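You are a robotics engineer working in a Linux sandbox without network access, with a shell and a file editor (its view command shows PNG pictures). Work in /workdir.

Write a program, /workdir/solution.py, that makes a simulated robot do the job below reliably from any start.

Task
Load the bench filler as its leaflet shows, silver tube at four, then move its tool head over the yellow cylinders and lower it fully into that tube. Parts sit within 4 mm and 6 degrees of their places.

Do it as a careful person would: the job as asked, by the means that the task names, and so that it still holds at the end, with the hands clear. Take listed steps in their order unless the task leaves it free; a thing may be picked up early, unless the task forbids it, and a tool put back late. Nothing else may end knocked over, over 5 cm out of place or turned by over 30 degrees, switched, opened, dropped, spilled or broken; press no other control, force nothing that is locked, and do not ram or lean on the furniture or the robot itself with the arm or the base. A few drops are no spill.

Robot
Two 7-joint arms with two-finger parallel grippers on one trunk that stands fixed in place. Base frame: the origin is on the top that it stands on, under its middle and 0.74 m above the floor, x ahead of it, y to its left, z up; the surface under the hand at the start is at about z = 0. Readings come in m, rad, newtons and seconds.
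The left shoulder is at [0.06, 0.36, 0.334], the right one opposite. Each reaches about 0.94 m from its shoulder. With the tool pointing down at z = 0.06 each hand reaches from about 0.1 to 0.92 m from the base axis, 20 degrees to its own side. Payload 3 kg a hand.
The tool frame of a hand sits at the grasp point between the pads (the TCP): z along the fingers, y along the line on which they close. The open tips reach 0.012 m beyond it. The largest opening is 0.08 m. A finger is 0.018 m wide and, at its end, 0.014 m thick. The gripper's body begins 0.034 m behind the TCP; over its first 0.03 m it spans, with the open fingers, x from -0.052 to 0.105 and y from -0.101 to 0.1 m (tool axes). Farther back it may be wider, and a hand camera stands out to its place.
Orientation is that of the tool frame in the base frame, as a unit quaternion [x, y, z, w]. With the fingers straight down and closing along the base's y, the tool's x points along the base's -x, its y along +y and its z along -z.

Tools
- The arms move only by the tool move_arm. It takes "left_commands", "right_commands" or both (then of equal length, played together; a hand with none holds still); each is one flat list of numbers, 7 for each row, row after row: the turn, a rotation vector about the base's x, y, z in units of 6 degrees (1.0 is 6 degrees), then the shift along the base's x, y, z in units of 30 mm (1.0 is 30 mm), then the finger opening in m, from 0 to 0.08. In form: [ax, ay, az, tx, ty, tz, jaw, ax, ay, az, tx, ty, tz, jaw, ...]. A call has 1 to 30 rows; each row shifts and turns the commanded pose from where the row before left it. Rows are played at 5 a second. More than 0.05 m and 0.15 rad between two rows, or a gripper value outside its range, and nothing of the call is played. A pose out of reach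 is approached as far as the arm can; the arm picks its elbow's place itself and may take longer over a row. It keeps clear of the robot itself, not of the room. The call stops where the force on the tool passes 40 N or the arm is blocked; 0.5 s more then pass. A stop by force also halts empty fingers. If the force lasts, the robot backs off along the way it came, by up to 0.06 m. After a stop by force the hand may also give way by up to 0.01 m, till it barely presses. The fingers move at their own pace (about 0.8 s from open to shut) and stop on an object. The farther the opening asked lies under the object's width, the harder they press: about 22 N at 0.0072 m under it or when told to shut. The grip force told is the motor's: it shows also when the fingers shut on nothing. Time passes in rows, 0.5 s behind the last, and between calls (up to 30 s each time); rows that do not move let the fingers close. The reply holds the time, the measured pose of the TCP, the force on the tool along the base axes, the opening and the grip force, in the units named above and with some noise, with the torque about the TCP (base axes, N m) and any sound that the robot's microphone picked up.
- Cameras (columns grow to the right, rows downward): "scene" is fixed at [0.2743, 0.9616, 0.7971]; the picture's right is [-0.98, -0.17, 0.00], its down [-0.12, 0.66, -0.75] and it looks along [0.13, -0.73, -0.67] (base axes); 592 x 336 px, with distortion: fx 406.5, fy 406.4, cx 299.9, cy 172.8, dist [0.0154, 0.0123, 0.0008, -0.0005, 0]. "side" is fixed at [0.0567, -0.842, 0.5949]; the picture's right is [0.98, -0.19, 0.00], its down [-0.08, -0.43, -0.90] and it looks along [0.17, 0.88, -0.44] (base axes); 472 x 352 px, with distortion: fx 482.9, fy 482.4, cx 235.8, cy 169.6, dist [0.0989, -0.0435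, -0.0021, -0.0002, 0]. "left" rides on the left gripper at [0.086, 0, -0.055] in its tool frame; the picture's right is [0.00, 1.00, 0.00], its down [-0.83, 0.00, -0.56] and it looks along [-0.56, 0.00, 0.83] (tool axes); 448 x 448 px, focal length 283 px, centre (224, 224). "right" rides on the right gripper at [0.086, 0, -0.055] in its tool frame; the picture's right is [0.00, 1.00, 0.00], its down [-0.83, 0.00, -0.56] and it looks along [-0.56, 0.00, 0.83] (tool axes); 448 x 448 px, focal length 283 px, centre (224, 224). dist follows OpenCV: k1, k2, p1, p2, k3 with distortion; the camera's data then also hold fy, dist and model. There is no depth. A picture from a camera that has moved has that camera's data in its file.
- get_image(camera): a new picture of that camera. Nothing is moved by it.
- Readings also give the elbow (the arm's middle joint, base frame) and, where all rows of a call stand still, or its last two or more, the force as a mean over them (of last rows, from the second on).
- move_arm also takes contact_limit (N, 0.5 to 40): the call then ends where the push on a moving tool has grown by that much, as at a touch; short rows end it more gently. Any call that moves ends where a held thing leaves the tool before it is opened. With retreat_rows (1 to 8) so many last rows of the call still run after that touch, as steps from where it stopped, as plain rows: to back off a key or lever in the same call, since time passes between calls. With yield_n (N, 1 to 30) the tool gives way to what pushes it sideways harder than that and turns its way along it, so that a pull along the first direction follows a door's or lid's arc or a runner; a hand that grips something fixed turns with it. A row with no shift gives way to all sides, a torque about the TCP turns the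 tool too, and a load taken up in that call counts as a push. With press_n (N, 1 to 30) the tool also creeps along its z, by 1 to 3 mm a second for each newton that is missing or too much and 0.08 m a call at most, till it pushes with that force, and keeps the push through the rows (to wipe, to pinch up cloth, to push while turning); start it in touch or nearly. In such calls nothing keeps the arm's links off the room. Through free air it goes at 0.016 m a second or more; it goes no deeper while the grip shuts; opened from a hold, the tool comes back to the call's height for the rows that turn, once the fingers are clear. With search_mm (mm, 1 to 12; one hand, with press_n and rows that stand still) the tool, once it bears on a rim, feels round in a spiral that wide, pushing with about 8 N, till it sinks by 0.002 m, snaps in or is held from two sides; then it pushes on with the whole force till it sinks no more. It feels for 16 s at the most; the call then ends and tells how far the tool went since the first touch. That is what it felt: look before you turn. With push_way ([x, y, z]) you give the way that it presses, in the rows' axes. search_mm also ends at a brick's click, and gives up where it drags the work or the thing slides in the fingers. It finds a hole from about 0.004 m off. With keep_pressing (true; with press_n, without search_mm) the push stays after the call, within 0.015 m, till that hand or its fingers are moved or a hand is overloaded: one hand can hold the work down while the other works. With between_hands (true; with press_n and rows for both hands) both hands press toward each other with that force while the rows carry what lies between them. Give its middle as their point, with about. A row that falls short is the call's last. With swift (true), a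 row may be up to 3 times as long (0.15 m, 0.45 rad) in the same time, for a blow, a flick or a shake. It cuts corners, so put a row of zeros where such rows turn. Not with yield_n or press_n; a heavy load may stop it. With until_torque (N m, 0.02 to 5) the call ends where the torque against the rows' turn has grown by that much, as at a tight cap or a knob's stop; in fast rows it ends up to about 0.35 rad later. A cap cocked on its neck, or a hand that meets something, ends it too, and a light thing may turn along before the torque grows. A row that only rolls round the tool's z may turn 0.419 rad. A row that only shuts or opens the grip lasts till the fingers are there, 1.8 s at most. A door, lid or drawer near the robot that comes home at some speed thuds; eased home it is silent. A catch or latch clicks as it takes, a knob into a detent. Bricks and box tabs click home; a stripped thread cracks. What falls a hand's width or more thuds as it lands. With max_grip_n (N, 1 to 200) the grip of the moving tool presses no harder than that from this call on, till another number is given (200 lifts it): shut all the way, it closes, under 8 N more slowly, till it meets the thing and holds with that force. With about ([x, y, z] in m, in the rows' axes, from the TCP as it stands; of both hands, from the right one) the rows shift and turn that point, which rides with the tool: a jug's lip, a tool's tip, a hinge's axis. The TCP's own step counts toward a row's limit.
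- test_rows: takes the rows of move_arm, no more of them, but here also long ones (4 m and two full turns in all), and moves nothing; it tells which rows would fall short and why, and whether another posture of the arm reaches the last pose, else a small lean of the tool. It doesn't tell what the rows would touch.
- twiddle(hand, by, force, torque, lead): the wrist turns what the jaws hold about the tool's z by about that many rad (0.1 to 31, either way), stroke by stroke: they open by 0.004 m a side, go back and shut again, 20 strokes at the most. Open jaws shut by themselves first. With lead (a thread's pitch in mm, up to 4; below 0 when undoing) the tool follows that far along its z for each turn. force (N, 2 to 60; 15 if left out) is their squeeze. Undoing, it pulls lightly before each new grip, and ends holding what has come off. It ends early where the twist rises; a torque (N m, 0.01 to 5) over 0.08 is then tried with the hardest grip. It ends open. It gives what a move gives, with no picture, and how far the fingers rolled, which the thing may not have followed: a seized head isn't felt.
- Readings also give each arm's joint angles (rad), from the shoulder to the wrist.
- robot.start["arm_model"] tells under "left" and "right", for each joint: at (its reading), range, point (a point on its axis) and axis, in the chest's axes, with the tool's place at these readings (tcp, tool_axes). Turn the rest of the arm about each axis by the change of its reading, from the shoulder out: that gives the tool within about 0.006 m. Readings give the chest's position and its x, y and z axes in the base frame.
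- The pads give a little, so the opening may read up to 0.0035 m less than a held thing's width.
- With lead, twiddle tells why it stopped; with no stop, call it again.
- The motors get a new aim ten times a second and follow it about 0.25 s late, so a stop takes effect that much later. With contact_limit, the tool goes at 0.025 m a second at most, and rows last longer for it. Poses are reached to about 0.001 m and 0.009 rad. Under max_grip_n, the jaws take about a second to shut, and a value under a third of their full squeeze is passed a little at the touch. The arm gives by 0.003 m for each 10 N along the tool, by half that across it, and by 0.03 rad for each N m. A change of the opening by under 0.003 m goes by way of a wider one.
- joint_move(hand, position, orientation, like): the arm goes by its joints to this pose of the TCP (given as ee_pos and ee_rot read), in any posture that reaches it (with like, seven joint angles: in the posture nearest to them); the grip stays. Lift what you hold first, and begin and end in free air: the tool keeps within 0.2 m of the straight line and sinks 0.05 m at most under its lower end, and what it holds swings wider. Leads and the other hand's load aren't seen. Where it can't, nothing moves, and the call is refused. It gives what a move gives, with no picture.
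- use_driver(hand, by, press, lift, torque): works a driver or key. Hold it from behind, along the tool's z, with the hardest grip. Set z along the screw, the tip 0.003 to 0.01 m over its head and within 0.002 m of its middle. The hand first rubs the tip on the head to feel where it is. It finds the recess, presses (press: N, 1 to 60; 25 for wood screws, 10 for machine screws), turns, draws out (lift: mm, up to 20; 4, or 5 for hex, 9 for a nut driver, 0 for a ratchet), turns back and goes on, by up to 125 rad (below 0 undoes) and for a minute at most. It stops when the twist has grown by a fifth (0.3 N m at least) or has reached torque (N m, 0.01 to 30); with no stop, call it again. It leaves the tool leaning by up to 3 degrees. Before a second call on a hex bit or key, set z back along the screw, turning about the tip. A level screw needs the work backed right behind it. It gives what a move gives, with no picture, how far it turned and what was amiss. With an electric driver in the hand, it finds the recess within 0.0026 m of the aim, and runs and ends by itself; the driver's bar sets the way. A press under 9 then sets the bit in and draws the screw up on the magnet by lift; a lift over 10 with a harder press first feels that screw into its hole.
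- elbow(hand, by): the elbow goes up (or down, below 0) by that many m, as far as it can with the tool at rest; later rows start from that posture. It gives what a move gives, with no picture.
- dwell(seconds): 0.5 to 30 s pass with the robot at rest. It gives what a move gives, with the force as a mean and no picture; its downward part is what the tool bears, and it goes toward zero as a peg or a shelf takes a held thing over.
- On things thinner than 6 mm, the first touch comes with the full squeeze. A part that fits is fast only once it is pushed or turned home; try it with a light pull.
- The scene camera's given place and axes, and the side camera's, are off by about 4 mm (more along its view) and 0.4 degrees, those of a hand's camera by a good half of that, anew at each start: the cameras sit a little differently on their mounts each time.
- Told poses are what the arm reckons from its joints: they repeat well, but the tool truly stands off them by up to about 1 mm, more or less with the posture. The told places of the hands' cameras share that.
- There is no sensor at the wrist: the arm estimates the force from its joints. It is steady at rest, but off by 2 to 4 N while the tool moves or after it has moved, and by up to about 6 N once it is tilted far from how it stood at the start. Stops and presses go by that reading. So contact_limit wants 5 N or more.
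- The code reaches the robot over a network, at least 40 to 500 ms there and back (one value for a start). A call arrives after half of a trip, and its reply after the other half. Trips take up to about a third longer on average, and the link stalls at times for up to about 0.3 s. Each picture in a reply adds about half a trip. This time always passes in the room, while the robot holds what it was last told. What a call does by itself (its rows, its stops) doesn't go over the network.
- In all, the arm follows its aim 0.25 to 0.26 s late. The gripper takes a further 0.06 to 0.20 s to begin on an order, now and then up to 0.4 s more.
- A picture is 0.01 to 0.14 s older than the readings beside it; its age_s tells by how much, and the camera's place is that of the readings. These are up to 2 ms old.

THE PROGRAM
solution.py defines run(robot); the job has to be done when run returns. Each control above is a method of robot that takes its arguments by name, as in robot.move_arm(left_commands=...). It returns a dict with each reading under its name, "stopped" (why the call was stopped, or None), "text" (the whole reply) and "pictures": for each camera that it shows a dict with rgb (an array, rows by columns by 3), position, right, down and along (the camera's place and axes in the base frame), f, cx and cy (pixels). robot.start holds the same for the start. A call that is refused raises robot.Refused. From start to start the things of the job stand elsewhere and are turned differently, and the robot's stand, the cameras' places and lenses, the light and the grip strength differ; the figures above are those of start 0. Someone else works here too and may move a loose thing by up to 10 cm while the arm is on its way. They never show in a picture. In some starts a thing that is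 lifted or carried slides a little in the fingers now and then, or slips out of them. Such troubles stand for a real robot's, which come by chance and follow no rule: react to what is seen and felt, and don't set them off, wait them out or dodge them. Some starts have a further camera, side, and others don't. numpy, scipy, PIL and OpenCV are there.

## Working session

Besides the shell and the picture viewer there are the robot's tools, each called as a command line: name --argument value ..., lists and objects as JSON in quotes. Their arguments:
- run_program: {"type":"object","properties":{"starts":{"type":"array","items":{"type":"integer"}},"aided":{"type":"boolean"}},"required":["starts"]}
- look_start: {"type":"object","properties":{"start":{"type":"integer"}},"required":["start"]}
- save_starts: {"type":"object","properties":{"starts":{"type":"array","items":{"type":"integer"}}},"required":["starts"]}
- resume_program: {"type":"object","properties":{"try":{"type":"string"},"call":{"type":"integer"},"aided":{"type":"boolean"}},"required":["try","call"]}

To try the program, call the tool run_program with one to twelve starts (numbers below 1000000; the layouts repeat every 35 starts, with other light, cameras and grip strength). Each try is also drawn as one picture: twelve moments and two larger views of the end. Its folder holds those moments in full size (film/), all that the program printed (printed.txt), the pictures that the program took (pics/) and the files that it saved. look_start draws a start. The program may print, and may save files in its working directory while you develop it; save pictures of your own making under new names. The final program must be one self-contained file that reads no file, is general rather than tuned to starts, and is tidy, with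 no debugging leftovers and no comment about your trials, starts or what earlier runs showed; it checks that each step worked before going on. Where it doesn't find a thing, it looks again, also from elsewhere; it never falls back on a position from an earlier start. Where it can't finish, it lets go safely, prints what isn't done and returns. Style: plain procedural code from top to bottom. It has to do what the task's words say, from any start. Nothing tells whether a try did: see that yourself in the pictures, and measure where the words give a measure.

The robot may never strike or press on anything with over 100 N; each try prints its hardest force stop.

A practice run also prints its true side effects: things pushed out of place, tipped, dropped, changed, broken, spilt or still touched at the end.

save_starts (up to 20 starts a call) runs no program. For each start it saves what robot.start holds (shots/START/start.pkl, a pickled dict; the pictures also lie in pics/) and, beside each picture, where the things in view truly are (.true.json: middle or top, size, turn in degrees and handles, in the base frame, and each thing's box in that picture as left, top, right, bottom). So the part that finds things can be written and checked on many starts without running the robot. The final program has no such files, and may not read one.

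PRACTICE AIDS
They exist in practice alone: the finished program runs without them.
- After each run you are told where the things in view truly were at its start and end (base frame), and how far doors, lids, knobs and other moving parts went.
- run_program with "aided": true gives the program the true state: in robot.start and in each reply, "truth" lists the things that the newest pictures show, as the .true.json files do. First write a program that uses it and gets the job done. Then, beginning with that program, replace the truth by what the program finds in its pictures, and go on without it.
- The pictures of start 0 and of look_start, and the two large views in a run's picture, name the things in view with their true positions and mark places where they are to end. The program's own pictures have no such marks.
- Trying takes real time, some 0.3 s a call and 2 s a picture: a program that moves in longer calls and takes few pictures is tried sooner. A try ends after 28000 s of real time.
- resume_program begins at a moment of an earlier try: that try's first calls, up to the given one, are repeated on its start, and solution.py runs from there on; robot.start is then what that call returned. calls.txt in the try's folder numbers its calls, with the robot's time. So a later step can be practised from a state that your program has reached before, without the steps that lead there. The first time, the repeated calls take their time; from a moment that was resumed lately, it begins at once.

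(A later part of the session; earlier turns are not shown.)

```bash
cd /workdir && cat src/g_main.py
```

```text
# ---------------------------------------------------------------- looking round

# Views that together show the table round the filler from several sides: x and y in the
# filler's frame, the reach, and the hand's yaw and lean in degrees.
LOOKOUTS = ((-0.3, -0.3, 0.38, 90, -25), (0, -0.3, 0.38, 90, 0), (0, 0, 0.42, 0, -10),
            (-0.15, -0.1, 0.5, 180, 0), (0, 0.1, 0.5, 135, -25), (0.1, 0.25, 0.38, 135, 0),
            (0.1, 0.25, 0.38, -135, 0), (0, 0.25, 0.5, -90, 0), (-0.15, 0.4, 0.38, -90, 0),
            (-0.3, 0.25, 0.5, -45, 0), (0, 0.36, 0.42, 0, -25))
PATCH = block(both(0.06), both(0.06), [0.03])


def look(job, points, reach, yaws, leans, hands=HANDS):
    """A picture of points from the easiest of the given sides that shows them, or None."""
    points = np.atleast_2d(points)
    sight = apply(CAMERA, reach * unit(np.array([0, -0.1, 1])))
    poses = [frame(points.mean(axis=0), pointing(yaw, lean)) @ frame(-sight)
             for yaw in yaws for lean in leans]
    unseen = np.array([hidden((pose @ CAMERA)[:3, 3], points, finger_solids(pose, OPEN)
                              + scenery({**job, "parts": []}, FLOORS)).mean() for pose in poses])
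    for _ in range(3):
        options = []
        for hand in hands:
            index, q, cost = stances(job, hand, poses, obstacles(job, hand) + [layer(0.125)], OPEN)
            cost += 6 * unseen[index] + 0.3 * length(q - joints(job, hand)) + (hand != job["busy"])
            options += [(price, hand, posture) for price, posture in zip(cost, q)]
        if not options:
            break
        _, hand, q = min(options, key=lambda option: option[0])
        if bring(job, hand, q, job["jaw"][hand]):
            set_jaw(job, hand, OPEN)
            log("look", hand, points.mean(axis=0), reach)  #DBG
            return shoot(job, hand)
    log("NO VIEW", points.mean(axis=0), reach, yaws, leans)  #DBG
    return None


def facing(job, yaws):
    """Yaws that are given from the filler's front, as yaws in the base frame."""
    return np.degrees(np.arctan2(job["filler"][1, 0], job["filler"][0, 0])) + np.array(yaws)


def find_filler(job):
    """Finds the filler, then fixes its pose and the cameras' mounts from views all round it."""
    for x, y in itertools.product((0.33, 0.45), (0.25, 0.1, 0.4, -0.05, -0.25)):
        view = look(job, (x, y, 0), 0.55, (0, -20, 20), [-25])
        job["filler"] = view and spot_filler(view)
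        if job["filler"] is not None:
            break
    else:
        return False
    job["filler"] = upright(job["filler"], 0.0)
    sightings = []
    for hand, side in (("left", -1), ("right", 1)):
        for reach, yaws, leans in ((0.25, [0], (-10, -20)), (0.42, (60, 45), [-25]),
                                   (0.26, (90, 80), (-25, -20)), (0.27, (180, 165, 150), (-30, -25))):
            view = look(job, apply(job["filler"], LABELS), reach, facing(job, side * np.array(yaws)),
                        leans, [hand])
            note(tag="cal")  #DBG
            seen = view and spot_filler(view)
            if seen is not None and length(np.concatenate(difference(seen, job["filler"]))) < 0.05:
                sightings.append((view, seen))
    if len(sightings) < 3:
        return False
    job["mount"], job["filler"] = fit_mounts(sightings)
    find_leaflet(job)
    return True


def find_leaflet(job):
    """Measures where the leaflet stands; while that is unknown, the arms give it a wide berth."""
    for yaws in ((180, 160, -160), (90, -90)):
        view = look(job, apply(job["filler"], (LEAFLET_X - 0.04, LEAFLET_Y, 0)), 0.52, facing(job, yaws), [-25])
        note(tag="leaflet")  #DBG
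        job["leaflet"] = view and spot_leaflet(job, view)
        if job["leaflet"] is not None:
            break


def look_at_nests(job, kind):
    row = [middle_of(kind, seat(job["filler"], kind, nest)) for nest in NEST_Y]
    return look(job, row, 0.32, facing(job, (0, -10, 10)), (0, -10))


def holder_views(job):
    """Pictures of the places where missing holders may be, the likeliest first."""
    if job["last seen"] is not None:
        yield look(job, job["last seen"] * [1, 1, 0] + PATCH, 0.33, facing(job, range(-90, 91, 30)), (0, -10))
        yield look_at_nests(job, "holder")
    for yaws, leans in (((0, -30, 30, -60, 60), [-25]), ((-90, 90, -120, 120, 180), (-25, -10))):
        for x, y in ((-0.08, -0.25), (-0.12, -0.02), (0, -0.45), (-0.05, 0.25), (0.15, 0.25),
                     (0.08, 0), (-0.25, -0.3), (-0.3, -0.05), (-0.15, 0.4)):
            yield look(job, apply(job["filler"], PATCH + (x, y, 0)), 0.42, facing(job, yaws), leans)


def seek_holders(job):
    """Looks round until all holders are known or no view is left."""
    for view in filter(None, holder_views(job)):
        note(tag="seek holder")  #DBG
        review(job, view, loose(job, "holder"))
        find_holders(job, view)
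        if len(parts_of(job, "holder")) >= len(NEST_Y):
            break


def tube_views(job):
    """Sets of pictures from the lookouts: from the few that best show the last known place, then all.

    The first round's pictures are kept, since a tube that is lost later stands out against them.
    """
    def remoteness(view):
        patch = (job["filler"][:3, 3] if job["last seen"] is None else job["last seen"] * [1, 1, 0]) + PATCH
        shown = visible(view, patch, in_front(job, [view], patch))
        return -np.sum(shown / length(patch - view["pose"][:3, 3]))

    if not job["lookouts"]:
        for x, y, reach, yaw, lean in LOOKOUTS:
            view = look(job, apply(job["filler"], (x, y, 0.03)), reach, facing(job, [yaw]), [lean])
            note(tag="ref")  #DBG
            job["lookouts"] += filter(None, [view])
        yield [compared(view, view) for view in job["lookouts"]]
    views, lookouts = [], sorted(job["lookouts"], key=remoteness)
    for some in (lookouts[:5], lookouts[5:]):
        for before in sorted(some, key=lambda view: (view["hand"] != job["busy"], view["joints"][6])):
            if bring(job, before["hand"], before["joints"], OPEN):
                views.append(compared(shoot(job, before["hand"]), before))
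                note(tag="new"); log("look")  #DBG
        yield views


def seek_tubes(job):
    """Finds anew all tubes that aren't known to stand in the rack or in a holder."""
    settled = [part for part in job["parts"] if part["kind"] == "holder" or part["state"] == "seated"]
    for views in filter(None, tube_views(job)):
        job["parts"] = list(settled)
        keep(job, views)  #DBG
        if find_tubes(job, views):
            break


# ---------------------------------------------------------------- loading

BARE_SPOTS = ((-0.13, -0.2), (-0.02, -0.3), (-0.13, -0.08), (-0.13, -0.32), (-0.02, -0.4),
              (0.22, 0.34))


def is_holding(job, hand, kind):
    return job["jaw"][hand] == 0 and abs(opening(job, hand) - WIDTH[kind]) < 0.0035


def withdraw(job, hand, kind, pose):
    rise(job, hand, pose[2, 3] + LEAST_RISE[kind], pose[2, 3] + RISE[kind])


def take(job, plan):
    """Looks at a part from close by and grips it; returns whether it is in the hand."""
    hand, part = plan["hand"], plan["part"]
    kind, expected = part["kind"], part["pose"]
    if not bring(job, hand, plan["hover"], PICK_JAW[kind]):
        return False
    straight(job, hand, shifted(plan["pose"], UP * LEAST_RISE[kind]), 0.025, contact_limit=8)
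    view = shoot(job, hand)
    note(tag="hover " + kind)  #DBG
    review(job, view, loose(job, kind) if kind == "holder" else [part])
    if kind == "holder":
        find_holders(job, view)
    if part_at(job, kind, expected) is not part or seated_at(job, part):
        return False
    found = aligned(kind, part["pose"], expected)
    pose = found @ inverse(expected) @ plan["pose"]
    shift, swing = difference(plan["pose"], pose)
    log("  adjust", (1000 * shift).round(1), np.degrees(swing).round(1))  #DBG
    if (length(shift) > 0.012 or length(swing) > 0.15
            or not is_free(job, hand, pose, PICK_JAW[kind], [part["name"]])):
        return False
    if straight(job, hand, pose, 0.025, contact_limit=8):
        straight(job, hand, pose, 0.01, contact_limit=8)
    if length(difference(tool(job, hand), pose)[0]) < 0.004:
        set_jaw(job, hand, 0)
    if not is_holding(job, hand, kind):
        log("NOT GRIPPED", opening(job, hand), difference(tool(job, hand), pose)[0])  #DBG
        job["trouble"].append((hand, joints(job, hand)))
        forget(job, part)
        return False
    part.update(grip=inverse(tool(job, hand)) @ found, clear=True, views=[])
    return True


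def measure(job, hand, part, target):
    """Sees how the held part sits in the hand; returns the target as the same picture shows it."""
    kind, view = part["kind"], shoot(job, hand)
    note(tag="held " + kind)  #DBG
    if not is_holding(job, hand, kind):
        return target
    tcp = tool(job, hand)
    pose, part["clear"] = fit_held(job, view, kind, tcp @ part["grip"], tcp)
    part["grip"] = inverse(tcp) @ pose
    held = part_solids({"kind": kind, "pose": pose})
    shape, pose, without = "tray", job["filler"], ["tray", "strip"]
    if kind == "tube":
        shape, pose = "sunk holder", target @ frame(-UP * BORE_FLOOR)
        without = [holder["name"] for holder in parts_of(job, "holder")
                   if holder is part_at(job, "holder", pose)]
    if not without or floor_at(job, target[:3, 3]) < NEST_RIM:
        return target
    seen, share = fit([view], shape, pose, [5e-4, 5e-4, 5e-5, 1e-5, 1e-5, 0.001],
                      scenery(job, without) + held, (5, 3, 3), inverse(pose) @ target)
    log("  target share %.2f" % share, (1000 * (seen @ inverse(pose) @ target - target)[:3, 3]).round(1), (seen @ inverse(pose) @ target)[:3, 3])  #DBG
    return seen @ inverse(pose) @ target if share > 0.7 else target


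def line_up(job, hand, part, target):
    """Brings the held part square over the target; returns the tool pose that seats it, or None."""
    kind, seen = part["kind"], None
    for _ in range(8):
        if not is_holding(job, hand, kind) or not (part["clear"] or tilt(target) > 1):
            break
        now, grip = tool(job, hand), part["grip"]
        goal = aligned(kind, target if seen is None else seen, now @ grip) @ inverse(grip)
        entry = shifted(goal, UP * ENTRY[kind])
        shift, swing = difference(now, entry)
        if length(shift[:2]) < 0.04 and length(swing) < 0.4 and is_free(job, hand, goal, PUT_JAW[kind]):
            if seen is not None:
                if shift[2] < -0.01:
                    straight(job, hand, shifted(entry, -UP * shift[2]), 0.05)
                if is_holding(job, hand, kind):
                    straight(job, hand, entry, 0.07)
                if length(shift) < 0.003 and length(swing) < 0.03 and is_holding(job, hand, kind):
                    return goal
        else:
            options = plan_put(job, hand, part, target)
            if not options:
                break
            log("put plan cost %.2f" % options[0][0], options[0][3].round(2))  #DBG
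            if seen is not None:
                withdraw(job, hand, kind, goal)
            if not travel(job, hand, options[0][3], part_balls(kind, part["grip"])):
                continue
        seen = measure(job, hand, part, target)
    return None


def put(job, hand, part, target):
    """Lowers the held part on to the target; returns whether it went all the way down."""
    kind = part["kind"]
    for attempt in range(4):
        goal = line_up(job, hand, part, target)
        if goal is None:
            break
        log("  before", (1000 * difference(goal, tool(job, hand))[0]).round(1), np.degrees(difference(goal, tool(job, hand))[1]).round(2))  #DBG
        straight(job, hand, shifted(goal, -UP * 0.002), 0.02, contact_limit=6)
        if attempt and is_holding(job, hand, kind) and (tool(job, hand) - goal)[2, 3] > HOME[kind]:
            play(job, hand, still(2), press_n=8, search_mm=4, push_way=[0, 0, -1])
            job["aim"][hand] = tool(job, hand)
        log("  down", (1000 * difference(goal, tool(job, hand))[0]).round(1), force(job, hand))  #DBG
        if not is_holding(job, hand, kind):
            break
        off = (tool(job, hand) - goal)[:3, 3]
        if off[2] < HOME[kind] and length(off[:2]) < 0.01:
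            return True
        rise(job, hand, goal[2, 3] + ENTRY[kind])
    return False


def has_room(job, part, target):
    others = [solid for other in loose(job, part["kind"]) if other is not part
              for solid in part_solids(other)]
    body = part_balls(part["kind"], target)
    return all(np.all(distance(solid, body[:, :3] + UP * up) > body[:, 3])
               for solid in others for up in (0, 0.05))


def spare_places(job, part):
    """Free places where a part can be set down, to be gripped anew."""
    spots = sorted([job["filler"] @ frame((x, y, 0)) for x, y in BARE_SPOTS],
                   key=lambda spot: length((spot - part["pose"])[:3, 3]))
    places = [spot @ frame(rot=turn(2, heading))
              for spot in spots for heading in ((0, 0.8) if part["kind"] == "holder" else [0])]
    places += [spot @ frame(rot=turn(2, heading)) @ LYING[part["kind"]]
               for spot in spots[:3] for heading in np.radians(range(0, 360, 60))]
    return [place for place in places if has_room(job, part, place)]


def carry(job, plan):
    """Takes a part to its target, or else to a spare place, and looks at what came of it."""
    hand, part, kind = plan["hand"], plan["part"], plan["part"]["kind"]
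    log("CARRY", kind, part["name"], hand, "cost %.2f" % plan["cost"], plan["pose"][:3, 3], plan["pose"][:3, 2].round(2), "to", plan["target"][:3, 3], plan["hover"].round(2))  #DBG
    if not take(job, plan):
        set_jaw(job, hand, PICK_JAW[kind])
        withdraw(job, hand, kind, plan["pose"])
        return
    forget(job, part)
    withdraw(job, hand, kind, plan["pose"])
    for q in plan_bypass(job, hand, part, plan["target"]):
        if not is_holding(job, hand, kind) or not swing_to(job, hand, q):
            break
    for target in [plan["target"]] + spare_places(job, part):
        if put(job, hand, part, target):
            part["pose"] = target
            part["state"] = "lying" if tilt(target) > 1 else "standing"
            job["parts"].append(part)
            job["last seen"], job["disproved"] = None, []
            break
        if not is_holding(job, hand, kind):
            log("LOST", kind, tool(job, hand)[:3, 3], opening(job, hand))  #DBG
            job["last seen"] = tool(job, hand)[:3, 3]
            break
    else:
        straight(job, hand, shifted(tool(job, hand), -UP * tool(job, hand)[2, 3]), 0.02, contact_limit=6)
    set_jaw(job, hand, PUT_JAW[kind])
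    withdraw(job, hand, kind, target @ frame(UP * GRIP_HEIGHT[kind]))
    view = shoot(job, hand)
    note(tag="left " + kind)  #DBG
    review(job, view, [part] * is_known(job, part))
    if len(parts_of(job, "holder")) < len(NEST_Y):
        find_holders(job, view)


def push(job, plan):
    """Pushes a part a short way with the shut fingers; it then has to be found anew."""
    hand, pose, part = plan["hand"], plan["pose"], plan["part"]
    log("PUSH", part["kind"], hand, "cost %.2f" % plan["cost"], pose[:3, 3], pose[:3, 2].round(2), plan["way"], plan["hover"].round(2))  #DBG
    expected = middle_of(part["kind"], part["pose"])
    if not bring(job, hand, plan["hover"], 0):
        return
    review(job, shoot(job, hand), [part])
    note(tag="push")  #DBG
    if not is_known(job, part) or length(middle_of(part["kind"], part["pose"]) - expected) > 0.008:
        return
    for goal in (pose, shifted(pose, plan["way"])):
        straight(job, hand, goal, 0.02, contact_limit=8)
        if length(difference(tool(job, hand), goal)[0]) > 0.005:
            job["trouble"].append((hand, joints(job, hand)))
            break
    straight(job, hand, shifted(pose, UP * (tool(job, hand) - pose)[2, 3]), 0.05)
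    rise(job, hand, pose[2, 3] + 0.06)
    part["pose"] = shifted(part["pose"], plan["way"])
    forget(job, part)


def plan_regrip(job, part):
    """The easiest way to set a part down where it can be gripped for its nest, or None."""
    kind, plans = part["kind"], []
    nests = sorted(set(unfilled(job, kind)) & set(nests_for(part)))
    if nests and plan_pick(job, part, part["pose"]):
        for place in spare_places(job, part):
            plan = plan_pick(job, part, place)
            then = plan and plan_pick(job, {**part, "pose": place}, seat(job["filler"], kind, nests[-1]))
            if then:
                plans.append({**plan, "cost": (plan["cost"] + then["cost"]) / 2})
            if plans and cheapest(plans)["cost"] < 2 + len(plans) / 2:
                break
    return cheapest(plans)


def plan_seating(job, parts):
    """The easiest way to take one of the parts to a nest, the farthest free one if it can be."""
    kind, plans = parts[0]["kind"], []
    for nest, part in itertools.product(unfilled(job, kind)[::1 if kind == "holder" else -1], parts):
        target = seat(job["filler"], kind, nest)
        if nest in nests_for(part) and has_room(job, part, target):
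            plans += filter(None, [plan_pick(job, part, target)])
        if plans and cheapest(plans)["cost"] < 2 + len(plans):
            break
    return cheapest(plans)


def moves(job, kind):
    """Plans in the order of their urgency: first for parts astray or in the way on the filler."""
    def urgency(part):
        return part["state"] == "seated", -floor_at(job, middle_of(kind, part["pose"]))

    near = (job["filler"] if kind == "holder" else rack_slots(job)[0])[:3, 3]
    parts = sorted(loose(job, kind), key=lambda part: (urgency(part), length(part["pose"][:3, 3] - near)))
    for _, group in itertools.groupby(parts, urgency):
        group = list(group)
        yield plan_seating(job, group)
        for part in group:
            yield plan_regrip(job, part)
            yield plan_push(job, part)


def next_move(job, kind):
    """The first easy plan, else the least hard one, else None."""
    hard = []
    for plan in filter(None, moves(job, kind)):
        if plan["cost"] < HARD:
            return plan
        hard.append(plan)
    if not hard:
        job["dead ends"] += [middle_of(kind, part["pose"]) for part in loose(job, kind)]
    return cheapest(hard or filter(None, [plan_push(job, part) for part in loose(job, kind)]))


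def load(job, kind, seek):
    """Fills all nests with parts of a kind; returns whether a last look shows them seated."""
    stuck, known = 0, len(NEST_Y)
    for _ in range(45):
        if not unfilled(job, kind):
            view = look_at_nests(job, kind)
            note(tag="row " + kind)  #DBG
            if view:
                review(job, view, parts_of(job, kind))
            if not unfilled(job, kind):
                return True
        if stuck or len(parts_of(job, kind)) < known:
            seek(job)
            known, job["last seen"] = len(parts_of(job, kind)), None
        plan = next_move(job, kind)
        if plan and "way" in plan:
            push(job, plan)
        elif plan:
            carry(job, plan)
        stuck = 0 if plan else stuck + 1
        if stuck == 2:
            job["disproved"] = []
        if stuck > 2:
            break
    return False


def load_holders(job):
    return load(job, "holder", seek_holders)


def load_tubes(job):
    return load(job, "tube", seek_tubes)


# ---------------------------------------------------------------- working the head

def look_at_head(job):
    """Updates the carriage's place and the head's depth; returns whether the head was seen."""
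    for y, reach, yaws in ((job["carriage"], 0.24, (0, -10, 10)), (job["carriage"], 0.3, (-25, 25)),
                           (0.15, 0.33, (0, -20, 20)), (-0.05, 0.33, (0, -20, 20))):
        view = look(job, apply(job["filler"], (HANDLE_X, y, HANDLE_TOP + 0.002 - job["lowered"])),
                    reach, facing(job, yaws), (15, 25))
        note(tag="head")  #DBG
        if view and spot_head(job, view):
            return True
    return False


def slide_carriage(job):
    """Slides the carriage by its knob over the silver tube; returns whether it is seen there."""
    for _ in range(4):
        if not look_at_head(job):
            break
        way = job["filler"][:3, 1] * (NEST_Y[SILVER_NEST] - job["carriage"])
        if length(way) < 0.0025:
            return True
        if job["lowered"] > 0.015:
            break
        poses = [job["filler"] @ frame((KNOB_X, job["carriage"], KNOB_Z), pointing(yaw))
                 for yaw in (0, 180)]
        options = [(cost, hand, pose, hover) for arm in HANDS
                   for cost, hand, pose, hover in plan_hovers(job, arm, poses, 0.06, 0.05, 0.05, ["knob"])
                   if follow(job, hand, hover, [shifted(pose, way * s / 8) for s in range(9)])
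                   is not None]
        if not options:
            break
        _, hand, pose, hover = min(options, key=lambda option: option[0])
        if bring(job, hand, hover, 0.06) and not straight(job, hand, pose, 0.025, contact_limit=10):
            set_jaw(job, hand, 0)
            log("knob", opening(job, hand), force(job, hand))  #DBG
            if abs(opening(job, hand) - 2 * KNOB_RADIUS) < 0.006:
                straight(job, hand, shifted(pose, way), 0.08)
                job["carriage"] += (tool(job, hand) - pose)[:3, 3] @ job["filler"][:3, 1]
                log("slid", job["carriage"], force(job, hand))  #DBG
            set_jaw(job, hand, 0.06)
        rise(job, hand, pose[2, 3] + 0.06)
    return False


def lower_head(job):
    """Presses the head down by its handle; returns whether it is felt and seen at its stop."""
    for _ in range(3):
        top = (HANDLE_X - 0.015, job["carriage"], HANDLE_TOP - job["lowered"])
        poses = [job["filler"] @ frame(top, pointing(yaw, lean)) @ frame((0, 0, -0.014))
                 for yaw in SPINS for lean in (-35, -25, -15, 0, 15, 25, 35)]
        options = [option for hand in HANDS
                   for option in plan_hovers(job, hand, poses, 0, 0.03, 0.03, ["handle"])]
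        if not options:
            break
        _, hand, pose, hover = min(options, key=lambda option: option[0])
        if not bring(job, hand, hover, 0):
            continue
        bottom = shifted(pose, -UP * (HEAD_STROKE - job["lowered"]))
        felt = (straight(job, hand, shifted(bottom, UP * 0.005), 0.02, contact_limit=15)
                or straight(job, hand, shifted(bottom, -UP * 0.012), 0.003, contact_limit=12))
        log("pressed", (1000 * difference(bottom, tool(job, hand))[0]).round(1), force(job, hand))  #DBG
        job["lowered"] = min(HEAD_STROKE, HEAD_STROKE + (bottom - tool(job, hand))[2, 3])
        rise(job, hand, pose[2, 3] + 0.03)
        if look_at_head(job) and felt and job["lowered"] > HEAD_STROKE - 0.003:
            return True
    return False


# ---------------------------------------------------------------- the job

STEPS = (("finding the filler", find_filler),
         ("setting the yellow holders into the nests", load_holders),
         ("setting the tubes into the holders", load_tubes),
         ("sliding the head to four", slide_carriage),
         ("lowering the head into the silver tube", lower_head))


def run(robot):
    start = robot.start
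    job = {"robot": robot, "now": start, "random": np.random.default_rng(0),
           "shoulder": {hand: np.add(start["arm_model"][hand]["point"][0], start["chest position"])
                        for hand in HANDS},
           "range": np.array(start["arm_model"]["left"]["range"]),
           "jaw": dict.fromkeys(HANDS, OPEN), "mount": dict.fromkeys(HANDS, np.eye(4)),
           "trouble": [], "busy": "left",
           "filler": None, "leaflet": None, "carriage": CARRIAGE_HOME, "lowered": 0.0,
           "parts": [], "names": itertools.count(), "last seen": None, "disproved": [],
           "dead ends": [], "lookouts": []}
    job["aim"] = {hand: tool(job, hand) for hand in HANDS}
    for hand in HANDS:
        rise(job, hand, KNOB_TOP + 0.08)
    for done, (_, step) in enumerate(STEPS):
        log("STEP", _)  #DBG
        if not step(job):
            print("Not done:", "; ".join(name for name, _ in STEPS[done:]))
            break
    else:
        print("Done: the filler is loaded and its head is down in the silver tube.")
    for hand in HANDS:
        park(job, hand)
        set_jaw(job, hand, OPEN)
```

```bash
cd /workdir && cat src/c_move.py src/d_plan.py
```

```text
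# ---------------------------------------------------------------- moving

def joints(job, hand):
    return np.array(job["now"][hand + "_joint angles"])


def tool(job, hand):
    now = job["now"]
    return frame(now[hand + "_ee_pos"], Rotation.from_quat(now[hand + "_ee_rot"]).as_matrix())


def opening(job, hand):
    return job["now"][hand + "_gripper_width"]


def force(job, hand):
    return np.array(job["now"][hand + "_contact_force"])


def play(job, hand, rows, **options):
    """Plays rows of (turn, shift) at the hand's set opening; returns why they were stopped."""
    rows = [[*np.degrees(w) / 6, *np.asarray(s) / 0.03, job["jaw"][hand]] for w, s in rows]
    for first in range(0, len(rows), 30):
        flat = np.ravel(rows[first:first + 30]).tolist()
        job["now"] = job["robot"].move_arm(**{hand + "_commands": flat}, **options)
        if job["now"]["stopped"]:
            break
    return job["now"]["stopped"]


def still(count):
    return [(np.zeros(3), np.zeros(3))] * count


def straight(job, hand, goal, speed=0.1, **options):
    """Moves the tool on a straight line; returns why it was stopped, or None."""
    shift, swing = difference(job["aim"][hand], goal)
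    count = int(max(length(shift) * 5 / speed, length(swing) / 0.08)) + 1
    stopped = play(job, hand, [(swing / count, shift / count)] * count, **options)
    short = length(difference(tool(job, hand), goal)[0]) > 0.008
    job["aim"][hand] = tool(job, hand) if stopped or short else goal
    return stopped


def above(job, hand, q, jaw, least, most):
    """The posture straight above q, as far between two heights as there is room, or None."""
    pose, solids = tool_at(job, hand, q), obstacles(job, hand)
    track = follow(job, hand, q, [shifted(pose, UP * least * s) for s in (0.5, 1)])
    if track is None:
        return None
    wanted = min(clearance(job, hand, track[-1], solids, jaw)[0], 0.015) - 0.001
    for height in np.linspace(least, most, int((most - least) / 0.02) + 2)[1:]:
        higher = follow(job, hand, track[-1], [shifted(pose, UP * height)])
        if higher is None or clearance(job, hand, higher, solids, jaw)[0] < wanted:
            break
        track = higher
    return track[-1]


def rise(job, hand, least, most=0.0):
    """Lifts the tool straight up: to a least height if it can, to another if there is ample room."""
    aim, q, jaw = job["aim"][hand], joints(job, hand), opening(job, hand)
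    least, most = np.maximum([least, max(least, most)], aim[2, 3]) - aim[2, 3]
    fixed = scenery({**job, "parts": []})
    while least > 0 and (clearance(job, hand, q, fixed, jaw, sweep=UP * least)[0]
                         < min(clearance(job, hand, q, fixed, jaw)[0], 0) - 0.002):
        log("RISE CUT")  #DBG
        least -= 0.01
    top = above(job, hand, q, jaw, least, most)
    if top is not None:
        least = (tool_at(job, hand, top) - tool_at(job, hand, q))[2, 3]
    if least > 0.002:
        straight(job, hand, shifted(aim, UP * least))


def set_jaw(job, hand, width):
    if job["jaw"][hand] != width:
        job["jaw"][hand] = width
        play(job, hand, still(2))


def leg_is_free(job, hand, a, b, solids, load, margin=0.018):
    """Whether the straight way in the joints keeps its distance; less is asked near tight ends."""
    jaw = max(job["jaw"][hand], opening(job, hand))
    centres, radii = arm_balls(job, hand, np.linspace(a, b, 7), jaw, load)
    way = length(np.diff(centres, axis=0)).sum(axis=0).max()
    for count in (7, int(way / 0.012) + 3):
        t = np.linspace(0, 1, count)
        if count != 7:
            centres, radii = arm_balls(job, hand, a + t[:, None] * (b - a), jaw, load)
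        gap = gaps(centres, radii, solids)
        ends, away = gap[[0, -1], None], way * np.array([t, 1 - t])
        wanted = np.minimum(np.maximum(ends, 0) + 0.06 * away, ends + 0.3 * away).min(axis=0)
        if np.any(gap < np.minimum(wanted - 0.003, margin)):
            return False
    return True


def detours(job, hand, start, goal, scatter):
    """Postures above and round the way between two postures, and some drawn back from the table."""
    random, first = job["random"], tool_at(job, hand, start)
    shift, swing = difference(first, tool_at(job, hand, goal))
    offsets = [(t, UP * height, np.zeros(3)) for t in (0, 0.5, 1) for height in (0.03, 0.07, 0.13, 0.2)]
    offsets += [(np.clip(random.uniform(-0.2, 1.2), 0, 1),
                 scatter * random.normal([0, 0, 0.03], [0.07, 0.05, 0.03]),
                 scatter * random.normal(0, [0.1, 0.1, 0.3])) for _ in range(200)]
    stops = np.linspace(start, goal, 5)
    stops[:, 0] += stops[:, 2]
    stops[:, 1:6] = (-0.5, 0, 2.0, 0, 1.64)
    for t, aside, twist in offsets:
        q = start + t * (goal - start)
        rot = Rotation.from_rotvec(t * swing).as_matrix() @ first[:3, :3]
        if length(difference(frame(rot=rot), tool_at(job, hand, q))[1]) > 0.8:
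            rot = tool_at(job, hand, q)[:3, :3]
        pose = frame(first[:3, 3] + t * shift + aside, Rotation.from_rotvec(twist).as_matrix() @ rot)
        track = follow(job, hand, q, [pose])
        if track is not None:
            stops = np.vstack([stops, track])
    return stops


def search(job, hand, stops, solids, load):
    """A short free chain of postures from the first stop to the second, or None."""
    half = length((links((stops[:, None] + stops) / 2)[0][6] - links(stops)[0][6]) * [1, 1, 2])
    cost = 0.2 + 0.1 * length(stops[:, None] - stops) + half + half.T
    before, queue = {}, [(0.0, 0.0, 0, 0)]
    while queue and 1 not in before:
        _, spent, i, j = heapq.heappop(queue)
        if j in before or j and not leg_is_free(job, hand, stops[i], stops[j], solids, load):
            continue
        before[j] = i
        nearest = np.argsort(cost[j])
        for k in {1, *nearest[:20], *nearest[20:80:3]} - set(before):
            heapq.heappush(queue, (spent + cost[j, k] + 1.2 * cost[k, 1], spent + cost[j, k], j, k))
    if 1 not in before:
        return None
    chain, way = [1], []
    while chain[0] != 0:
        chain.insert(0, before[chain[0]])
    while len(chain) > 1:
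        skip = next(k for k in range(len(chain) - 1, 0, -1) if k == 1 or (
            cost[chain[0], chain[k]] < cost[chain[:k], chain[1:k + 1]].sum()
            and leg_is_free(job, hand, stops[chain[0]], stops[chain[k]], solids, load)))
        chain = chain[skip:]
        way.append(stops[chain[0]])
    return way


def wander(job, hand, q, solids, load):
    """Postures that short random moves lead to from a cramped one, the roomier the likelier."""
    found = [q]
    for _ in range(150):
        q = min(job["random"].choice(found, 4), key=lambda q: strain(job, q) - 8 * links(q)[0][6][2])
        step = np.clip(q + job["random"].normal(0, 0.15, 7), *(job["range"] + [0.04, -0.04]).T)
        if (np.isfinite(strain(job, step)) and leg_is_free(job, hand, q, step, solids, load)
                and clearance(job, hand, step, solids, opening(job, hand), load)[0] > 0.008):
            found.append(step)
    return found[1:]


def route(job, hand, goal, solids, load):
    """Postures to pass through on a free way to the goal posture, or None."""
    stops = [joints(job, hand), goal]
    path = links(np.linspace(*stops, 3))[0][6]
    direct = load is None or length(path[1] - (path[0] + path[2]) / 2) < 0.05
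    if direct and leg_is_free(job, hand, *stops, solids, load):
        return [goal]
    for scatter in (1, 2, 4):
        more = detours(job, hand, stops[0], goal, scatter)
        gap = clearance(job, hand, more, solids, opening(job, hand), load)
        stops += list(more[np.isfinite(strain(job, more)) & (gap > 0.012)])
        for end in stops[:2] * (scatter > 1):
            stops += wander(job, hand, end, solids, load)
        way = search(job, hand, np.array(stops), solids, load)
        if way is not None:
            return way
    return None


def swing_to(job, hand, q, splits=4):
    """Moves an arm by its joints, in shorter legs where one sags or is refused."""
    path = links(np.linspace(joints(job, hand), q, 9))[0][6]
    sags = (path[:, 2].min() < path[[0, -1], 2].min() - 0.03
            or length(path - np.linspace(path[0], path[-1], 9)).max() > 0.15)
    if not sags:
        aim = tool_at(job, hand, q)
        try:
            job["now"] = job["robot"].joint_move(
                hand=hand, position=aim[:3, 3].tolist(), like=q.tolist(),
                orientation=Rotation.from_matrix(aim[:3, :3]).as_quat().tolist())
            log(" jm", hand, aim[:3, 3], "qerr %.3f" % np.abs(joints(job, hand) - q).max(), joints(job, hand).round(3).tolist())  #DBG
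            there = not job["now"]["stopped"] and length(difference(tool(job, hand), aim)[0]) < 0.008
            job["aim"][hand] = aim if there else tool(job, hand)
            return there
        except job["robot"].Refused:
            pass
    return (splits > 0 and swing_to(job, hand, (joints(job, hand) + q) / 2, splits - 1)
            and swing_to(job, hand, q, splits - 1))


def travel(job, hand, goal, load=None):
    """Takes an arm to a posture, over any loose part if it can; returns whether it got there."""
    centres, radii = arm_balls(job, hand, np.array([joints(job, hand), goal]), OPEN, load)
    floor = layer(min(TUBE_HEIGHT, np.min(centres[..., 2] - radii) - 0.025))
    solids = obstacles(job, hand) + arm_solids(job, OTHER[hand]) + [floor]
    stops = route(job, hand, goal, solids, load)
    if stops is None: log("no route", hand, joints(job, hand), goal)  #DBG
    there = stops is not None and all(swing_to(job, hand, q) for q in stops)
    if not there and (load is None or opening(job, hand) > 0.01):
        job["trouble"].append((hand, goal))
    return there


def park(job, hand):
    return np.abs(joints(job, hand) - PARKED).max() < 0.3 or travel(job, hand, PARKED)


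def bring(job, hand, goal, jaw):
    """Parks the other arm and takes an empty hand to a posture; returns whether it got there."""
    park(job, OTHER[hand])
    job["busy"] = hand
    set_jaw(job, hand, jaw)
    return travel(job, hand, goal)


# ---------------------------------------------------------------- choosing grips

GRIP_HEIGHT = {"holder": 0.058, "tube": 0.102}
LOWER_GRIPS = {"holder": [0.03], "tube": [0.058, 0.014]}
WIDTH = {"holder": 2 * HOLDER_RADIUS, "tube": 0.025}
PICK_JAW = {"holder": 0.06, "tube": 0.042}
PUT_JAW = {"holder": 0.06, "tube": 0.04}
ENTRY = {"holder": 0.014, "tube": 0.068}
HOME = {"holder": 0.002, "tube": 0.006}
LEAST_RISE = {"holder": 0.04, "tube": 0.07}
RISE = {"holder": 0.05, "tube": 0.085}
HARD = 5.0
SPINS = np.arange(0, 360, 15)
SYMMETRY = {"holder": 90, "tube": 15}
STROKES = np.arange(0, 0.125, 0.01)
GRID = 0.005

# Degrees between the fingers and a lying part; at the blind ones the camera looks along it.
LEANS, BLIND_LEANS = (-90, -30, 0, 20, 35, 45, 55, 65, 90), (-75, -60)

# Where the foot of a carried tube can pass the head: x in the filler's frame, and height.
GATES = ((-0.115, 0.13), (-0.095, 0.175), (-0.115, 0.175), (-0.095, 0.205), (-0.07, 0.24),
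         (-0.06, 0.28), (0.135, 0.13), (0.11, 0.18), (0.11, 0.21))


def wariness(job, hand, poses, q):
    """A cost for each tool pose and posture that is like one in which a move has failed."""
    cost = np.zeros(len(q))
    for arm, failed in job["trouble"]:
        pose = tool_at(job, arm, failed)
        alike = np.abs(np.sum(poses * pose, axis=1)[:, :3]).min(axis=1) > 0.98
        apart = (links(q)[0][4] - links(failed)[0][4]) * [1, 1, 0.3]
        cost += 1.5 * alike * (length((poses - pose)[:, :3, 3] * [1, 1, 0.1]) < 0.015)
        cost += 1.5 * (arm == hand) * np.exp(-(length(apart) / 0.05) ** 2)
    return cost


def stances(job, hand, poses, solids, jaw, sweep=None):
    """Free postures for any of the tool poses: for each, the pose's index, its angles, its cost."""
    index, found = [], [np.zeros((0, 7))]
    for k in np.flatnonzero(hand_gaps(hand, poses, solids, jaw) > 0.002):
        q = postures(job, hand, poses[k])
        q = q[strain(job, q) < strain(job, q[:1]) + 1.5]
        q = q[np.sort(np.unique(np.round(q[:, [2, 4]] / 0.45), axis=0, return_index=True)[1])][:12]
        index += [k] * len(q)
        found.append(q)
    index, q = np.array(index, int), np.vstack(found)
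    if not len(q):
        return index, q, np.zeros(0)
    gap = clearance(job, hand, q, solids, jaw, sweep=sweep)
    cost = strain(job, q) + 4 * np.maximum(0, 1 - gap / 0.014) ** 2 + 0.5 * (1 - gap / 0.03) ** 2
    cost += wariness(job, hand, np.array(poses)[index], q)
    free = gap > 0.002
    return index[free], q[free], cost[free]


def is_free(job, hand, pose, jaw, without=()):
    """Whether the arm can take the tool from where it is to a pose nearby and has room there."""
    track = follow(job, hand, joints(job, hand), [pose])
    return (track is not None and clearance(job, hand, track, obstacles(job, hand, without), jaw,
                                            sweep=UP * 0.03)[0] > 0)


def cheapest(plans):
    return min(plans, key=lambda plan: plan["cost"], default=None)


def plan_pick(job, part, target):
    """The easiest way to take a part so that it can go to the target, or None."""
    kind, options = part["kind"], []
    sweep = UP * LEAST_RISE[kind]
    standing, to_lie = tilt(part["pose"]) < 0.3, bool(tilt(target) > 1)
    leans = range(-30, 31, 10) if standing else LEANS + BLIND_LEANS * (kind == "holder" or to_lie)
    source = shifted(part["pose"], UP * 0.004 * (not standing))
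    heights = [GRIP_HEIGHT[kind]] + LOWER_GRIPS[kind] * to_lie
    for hand, lean, height in itertools.product(HANDS, leans, heights):
        solids = obstacles(job, hand, [part["name"]])
        grips = [frame(UP * height, pointing(spin, lean)) for spin in SPINS]
        i, from_q, from_cost = stances(job, hand, source @ grips, solids, PICK_JAW[kind], sweep)
        if not len(i):
            continue
        j, to_q, to_cost = stances(job, hand, target @ grips, solids, PUT_JAW[kind], sweep)
        if not len(j):
            continue
        onward = to_cost + 0.3 * length(from_q[:, None] - to_q)
        onward[(SPINS[i, None] - SPINS[j]) % SYMMETRY[kind] != 0] = np.inf
        cost = (from_cost + onward.min(axis=1) + standing * max(-lean / 60, lean / 25)
                + 0.8 * (lean in BLIND_LEANS) + 0.6 * (hand != job["busy"]))
        options += [(cost[k], hand, source @ grips[i[k]], from_q[k])
                    for k in np.argsort(cost)[:5] if np.isfinite(cost[k])]
    for cost, hand, pose, q in sorted(options, key=lambda option: option[0]):
        hover = above(job, hand, q, PICK_JAW[kind], LEAST_RISE[kind], RISE[kind])
        if hover is not None:
            return {"part": part, "target": target, "hand": hand, "pose": pose, "hover": hover,
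                    "cost": cost}
    return None


def plan_hovers(job, hand, poses, jaw, least, most, without=()):
    """(cost, hand, tool pose, posture above it) for the easiest of the tool poses."""
    index, q, cost = stances(job, hand, poses, obstacles(job, hand, without), jaw, UP * least)
    cost = cost + 0.3 * length(q - joints(job, hand)) + 0.6 * (hand != job["busy"])
    options = [(cost[k], hand, poses[index[k]], above(job, hand, q[k], jaw, least, most))
               for k in np.argsort(cost)[:8]]
    return [option for option in options if option[3] is not None]


def plan_put(job, hand, part, target):
    """The hovers from which the held part can be lowered on to the target."""
    kind = part["kind"]
    poses = [target @ frame(rot=turn(2, np.radians(spin))) @ inverse(part["grip"])
             for spin in range(0, 360, SYMMETRY[kind])]
    return plan_hovers(job, hand, poses, PUT_JAW[kind], LEAST_RISE[kind], RISE[kind])


def plan_bypass(job, hand, part, target):
    """A short free chain of postures that takes a held part past the head to a hover, or none.

    The way over the filler counts more than that over the bare table in front of it.
    """
    def price(chain):
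        path = links(np.linspace(chain[:-1], chain[1:], 4))[0][6] * MIRROR[hand] + job["shoulder"][hand]
        over = apply(inverse(head), (path[1:] + path[:-1]) / 2)[..., 0] > LABEL_X
        return (np.sum(length(np.diff(path, axis=0)) * (1 + 0.8 * over))
                + 0.03 * length(np.diff(chain, axis=0)).sum())

    @functools.cache
    def is_clear(a, b):
        return leg_is_free(job, hand, np.array(a), np.array(b), solids, load, 0.014)

    def beside(q, *shift):
        return follow(job, hand, q, [shifted(tool_at(job, hand, q), head[:3, :3] @ shift)])

    start, jaw = joints(job, hand), opening(job, hand)
    head = job["filler"] @ frame((0, job["carriage"], 0))
    if not (inverse(head) @ target)[1, 3] < 0 < (inverse(head) @ tool(job, hand))[1, 3] - 0.04:
        return []
    solids = obstacles(job, hand) + arm_solids(job, OTHER[hand])
    load, hovers = part_balls(part["kind"], part["grip"]), plan_put(job, hand, part, target)
    poses = [head @ frame((x, 0, z), turn(2, np.radians(spin))) @ inverse(part["grip"])
             for x, z in GATES for spin in SPINS]
    _, gates, cost = stances(job, hand, poses, solids, jaw)
    if not hovers or not len(gates):
        return []
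    lifts = [[start]] + [[start, beside(start, 0, 0, up)] for up in (0.04, 0.09, 0.14, 0.19)]
    chains = []
    for k in np.flatnonzero(clearance(job, hand, gates, solids, jaw, load) > 0.014):
        ease, _, _, hover = min(hovers, key=lambda option: option[0] + length(option[3] - gates[k]))
        before, after = beside(gates[k], 0, 0.06, 0), beside(gates[k], 0, -0.07, 0)
        for pieces in itertools.product(lifts, ([gates[k]], [gates[k], after], [before, after]),
                                        ([hover], [beside(hover, -0.1, 0.04, 0.025), hover])):
            if all(stop is not None for stop in sum(pieces, [])):
                chain = np.vstack(sum(pieces, []))
                chains.append((price(chain) + 0.02 * (cost[k] + ease + len(chain)), chain))
    for _, chain in sorted(chains, key=lambda option: option[0]):
        if all(is_clear(tuple(a), tuple(b)) for a, b in zip(chain, chain[1:])):
            log("bypass", len(chain), "price %.2f" % _)  #DBG
            return chain[1:]
    log("NO BYPASS")  #DBG
    return []


def way_to_open(job, part, points):
    """For each of the points, how far the part would have to be pushed from there to open table."""
    def room(*heights):
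        taken = [distance(solid, cells + UP * z) < 0
                 for solid in scenery(job, [part["name"]]) for z in heights]
        return GRID * ndimage.distance_transform_edt(~np.any(taken, axis=0))

    cells = np.moveaxis(np.mgrid[-0.15:WALL_X + 0.02:GRID, -0.7:1.1:GRID, 0:1][..., 0], 0, -1)
    along = apply(inverse(job["filler"]), cells)[..., 1]
    body = part_balls(part["kind"], part["pose"])
    is_open = ((room(0.06, 0.21) > 0.12) & (room(0.003) > 0.06) & (cells[..., 0] > 0.15)
               & (along < RACK_Y))
    for shoulder in job["shoulder"].values():
        is_open &= length((cells - shoulder)[..., :2]) > 0.27
    toll = np.where(room(max(np.min(body[:, 2] - body[:, 3]), 0) + 0.004) > GRID, GRID, 20 * GRID)
    for place in job["dead ends"]:
        toll += 4 * GRID * (length((cells - place)[..., :2]) < 0.025)
    far = np.where(is_open, 0.0, 2.0)
    for _ in range(200):
        far = np.minimum(far, cv2.erode(far, cv2.getStructuringElement(cv2.MORPH_CROSS, (3, 3))) + toll)
    return sample(far, (points - cells[0, 0])[..., 1::-1] / GRID)


def push_lines(job, part):
    """(way of the part, way of the fingers, free strokes) for pushes along and across a part.

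    An edge beside the part may guide it straight, and a slanted push at its end swings it out.
    """
    middle, lines, standing = middle_of(part["kind"], part["pose"]), [], tilt(part["pose"]) < 0.3
    axis = (inverse(job["filler"]) @ part["pose"])[:3, 2]
    heading = np.pi / 4 if standing else np.arctan2(axis[1], axis[0])
    askew = (heading + np.pi / 4) % (np.pi / 2) - np.pi / 4
    for swing, quarter in itertools.product([0] + [-askew] * bool(standing or 0.03 < abs(askew) < 0.45),
                                            range(4)):
        body = part_balls(part["kind"], frame(middle, turn(2, swing)) @ frame(-middle) @ part["pose"])
        way = job["filler"][:3, :3] @ turn(2, heading + swing + quarter * np.pi / 2)[:, 0]
        gap = gaps(body[:, :3] + UP * 0.002 + STROKES[:, None, None] * way, body[:, 3],
                   scenery(job, [part["name"]]))
        count = np.cumprod(gap > min(gap[0], 0) - 0.003).sum()
        lines += [(way, turn(2, np.radians(slant)) @ way, count if slant == 0 else min(count, 8))
                  for slant in ([0] if standing or quarter % 2 else [0, -30, 30]) if count > 3]
    return lines


def push_poses(hand, part, way, stroke, solids):
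    """Tool poses just behind a part, and for each how much of the stroke has room for the hand."""
    across, span = np.cross(UP, way), abs(np.cross(UP, way) @ part["pose"][:3, 2]) * HEIGHT[part["kind"]]
    rots = [pointing(np.degrees(np.arctan2(way[1], way[0])) + yaw, lean) @ turn(0, roll)
            for yaw in range(0, 360, 30) for lean in range(-50, 70, 10)
            for roll in ([0, -0.35, 0.35] if lean % 30 == 0 else [0])]
    starts = []
    for aside in np.array([0, -1, 1]) * max(0.005, 0.3 * span):
        line = middle_of(part["kind"], part["pose"]) + across * aside - way * np.mgrid[0:0.1:100j][:, None]
        edge = line[np.argmax(np.min([distance(s, line) for s in part_solids(part)], axis=0) > 0)]
        starts += [edge - 0.011 * way + UP * up for up in (0.001, 0.008, 0.013)]
    poses = np.array([frame(start, rot) @ frame(-UP * 0.005) for start in starts for rot in rots])
    close = np.arange(len(poses))
    for _ in range(10):
        close = close[hand_gaps(hand, poses[close], part_solids(part), 0) < 0.003]
        poses[close, :3, 3] -= 0.003 * way
    free, going = np.zeros(len(poses), int), np.delete(np.arange(len(poses)), close)
    for shift in stroke:
        going = going[hand_gaps(hand, frame(shift) @ poses[going], solids, 0) > 0.002]
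        free[going] += 1
    best = free.reshape(len(starts), -1).argmax(axis=0) * len(rots) + np.arange(len(rots))
    best = best[free[best] > 2]
    return poses[best], free[best]


def push_stances(job, hand, part, way, stroke):
    """(cost, tool pose, hover, share of the stroke) for ways to push a part with shut fingers."""
    solids, options = obstacles(job, hand, [part["name"]]), []
    poses, free = push_poses(hand, part, way, stroke, solids)
    index, q, cost = stances(job, hand, poses, solids, 0, UP * 0.06)
    cost += (2 * np.abs(poses[index, :3, 0] @ way * (poses[index, :3, 1] @ way))
             + 40 * (poses[index, 2, 3] - middle_of(part["kind"], part["pose"])[2]))
    for k in np.argsort(cost - 0.5 * free[index])[:20]:
        pose, track = poses[index[k]], [q[k]]
        for shift in stroke[1:free[index[k]]]:
            step = follow(job, hand, track[-1], [shifted(pose, shift)])
            if step is None or clearance(job, hand, step, solids, 0)[0] < 0.002:
                break
            track.append(step[0])
        hover = above(job, hand, q[k], 0, 0.06, 0.06)
        if hover is not None and len(track) > 2:
            options.append((cost[k], pose, hover, len(track)))
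            if len(track) == free[index[k]]:
                break
    return options


def plan_push(job, part):
    """The push that takes a part farthest toward open table, where it can be gripped, or None."""
    lines, plans = push_lines(job, part), []
    shifts = np.reshape([STROKES[:, None] * (way + slanted) / 2 for way, slanted, _ in lines],
                        (-1, len(STROKES), 3))
    far = way_to_open(job, part, middle_of(part["kind"], part["pose"]) + shifts)
    gains = [(row - STROKES * (0.1 + length(way - slanted) / 4))[:count]
             for row, (way, slanted, count) in zip(np.minimum(far[:, :1] - far, 1.5 * STROKES), lines)]
    for gain, (way, slanted, _) in sorted(zip(gains, lines), key=lambda pair: -pair[0].max()):
        stroke = STROKES[:4 + np.argmax(gain[3:]), None] * slanted
        for hand in HANDS * bool(gain.max() > (cheapest(plans)["gain"] if plans else 0)):
            plans += [{"part": part, "way": stroke[count - 1], "hand": hand, "pose": pose,
                       "hover": hover, "gain": gain[count - 1], "cost": cost - 50 * gain[count - 1]}
                      for cost, pose, hover, count in push_stances(job, hand, part, way, stroke)
                      if gain[count - 1] > 0]
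    return cheapest(plans)
```

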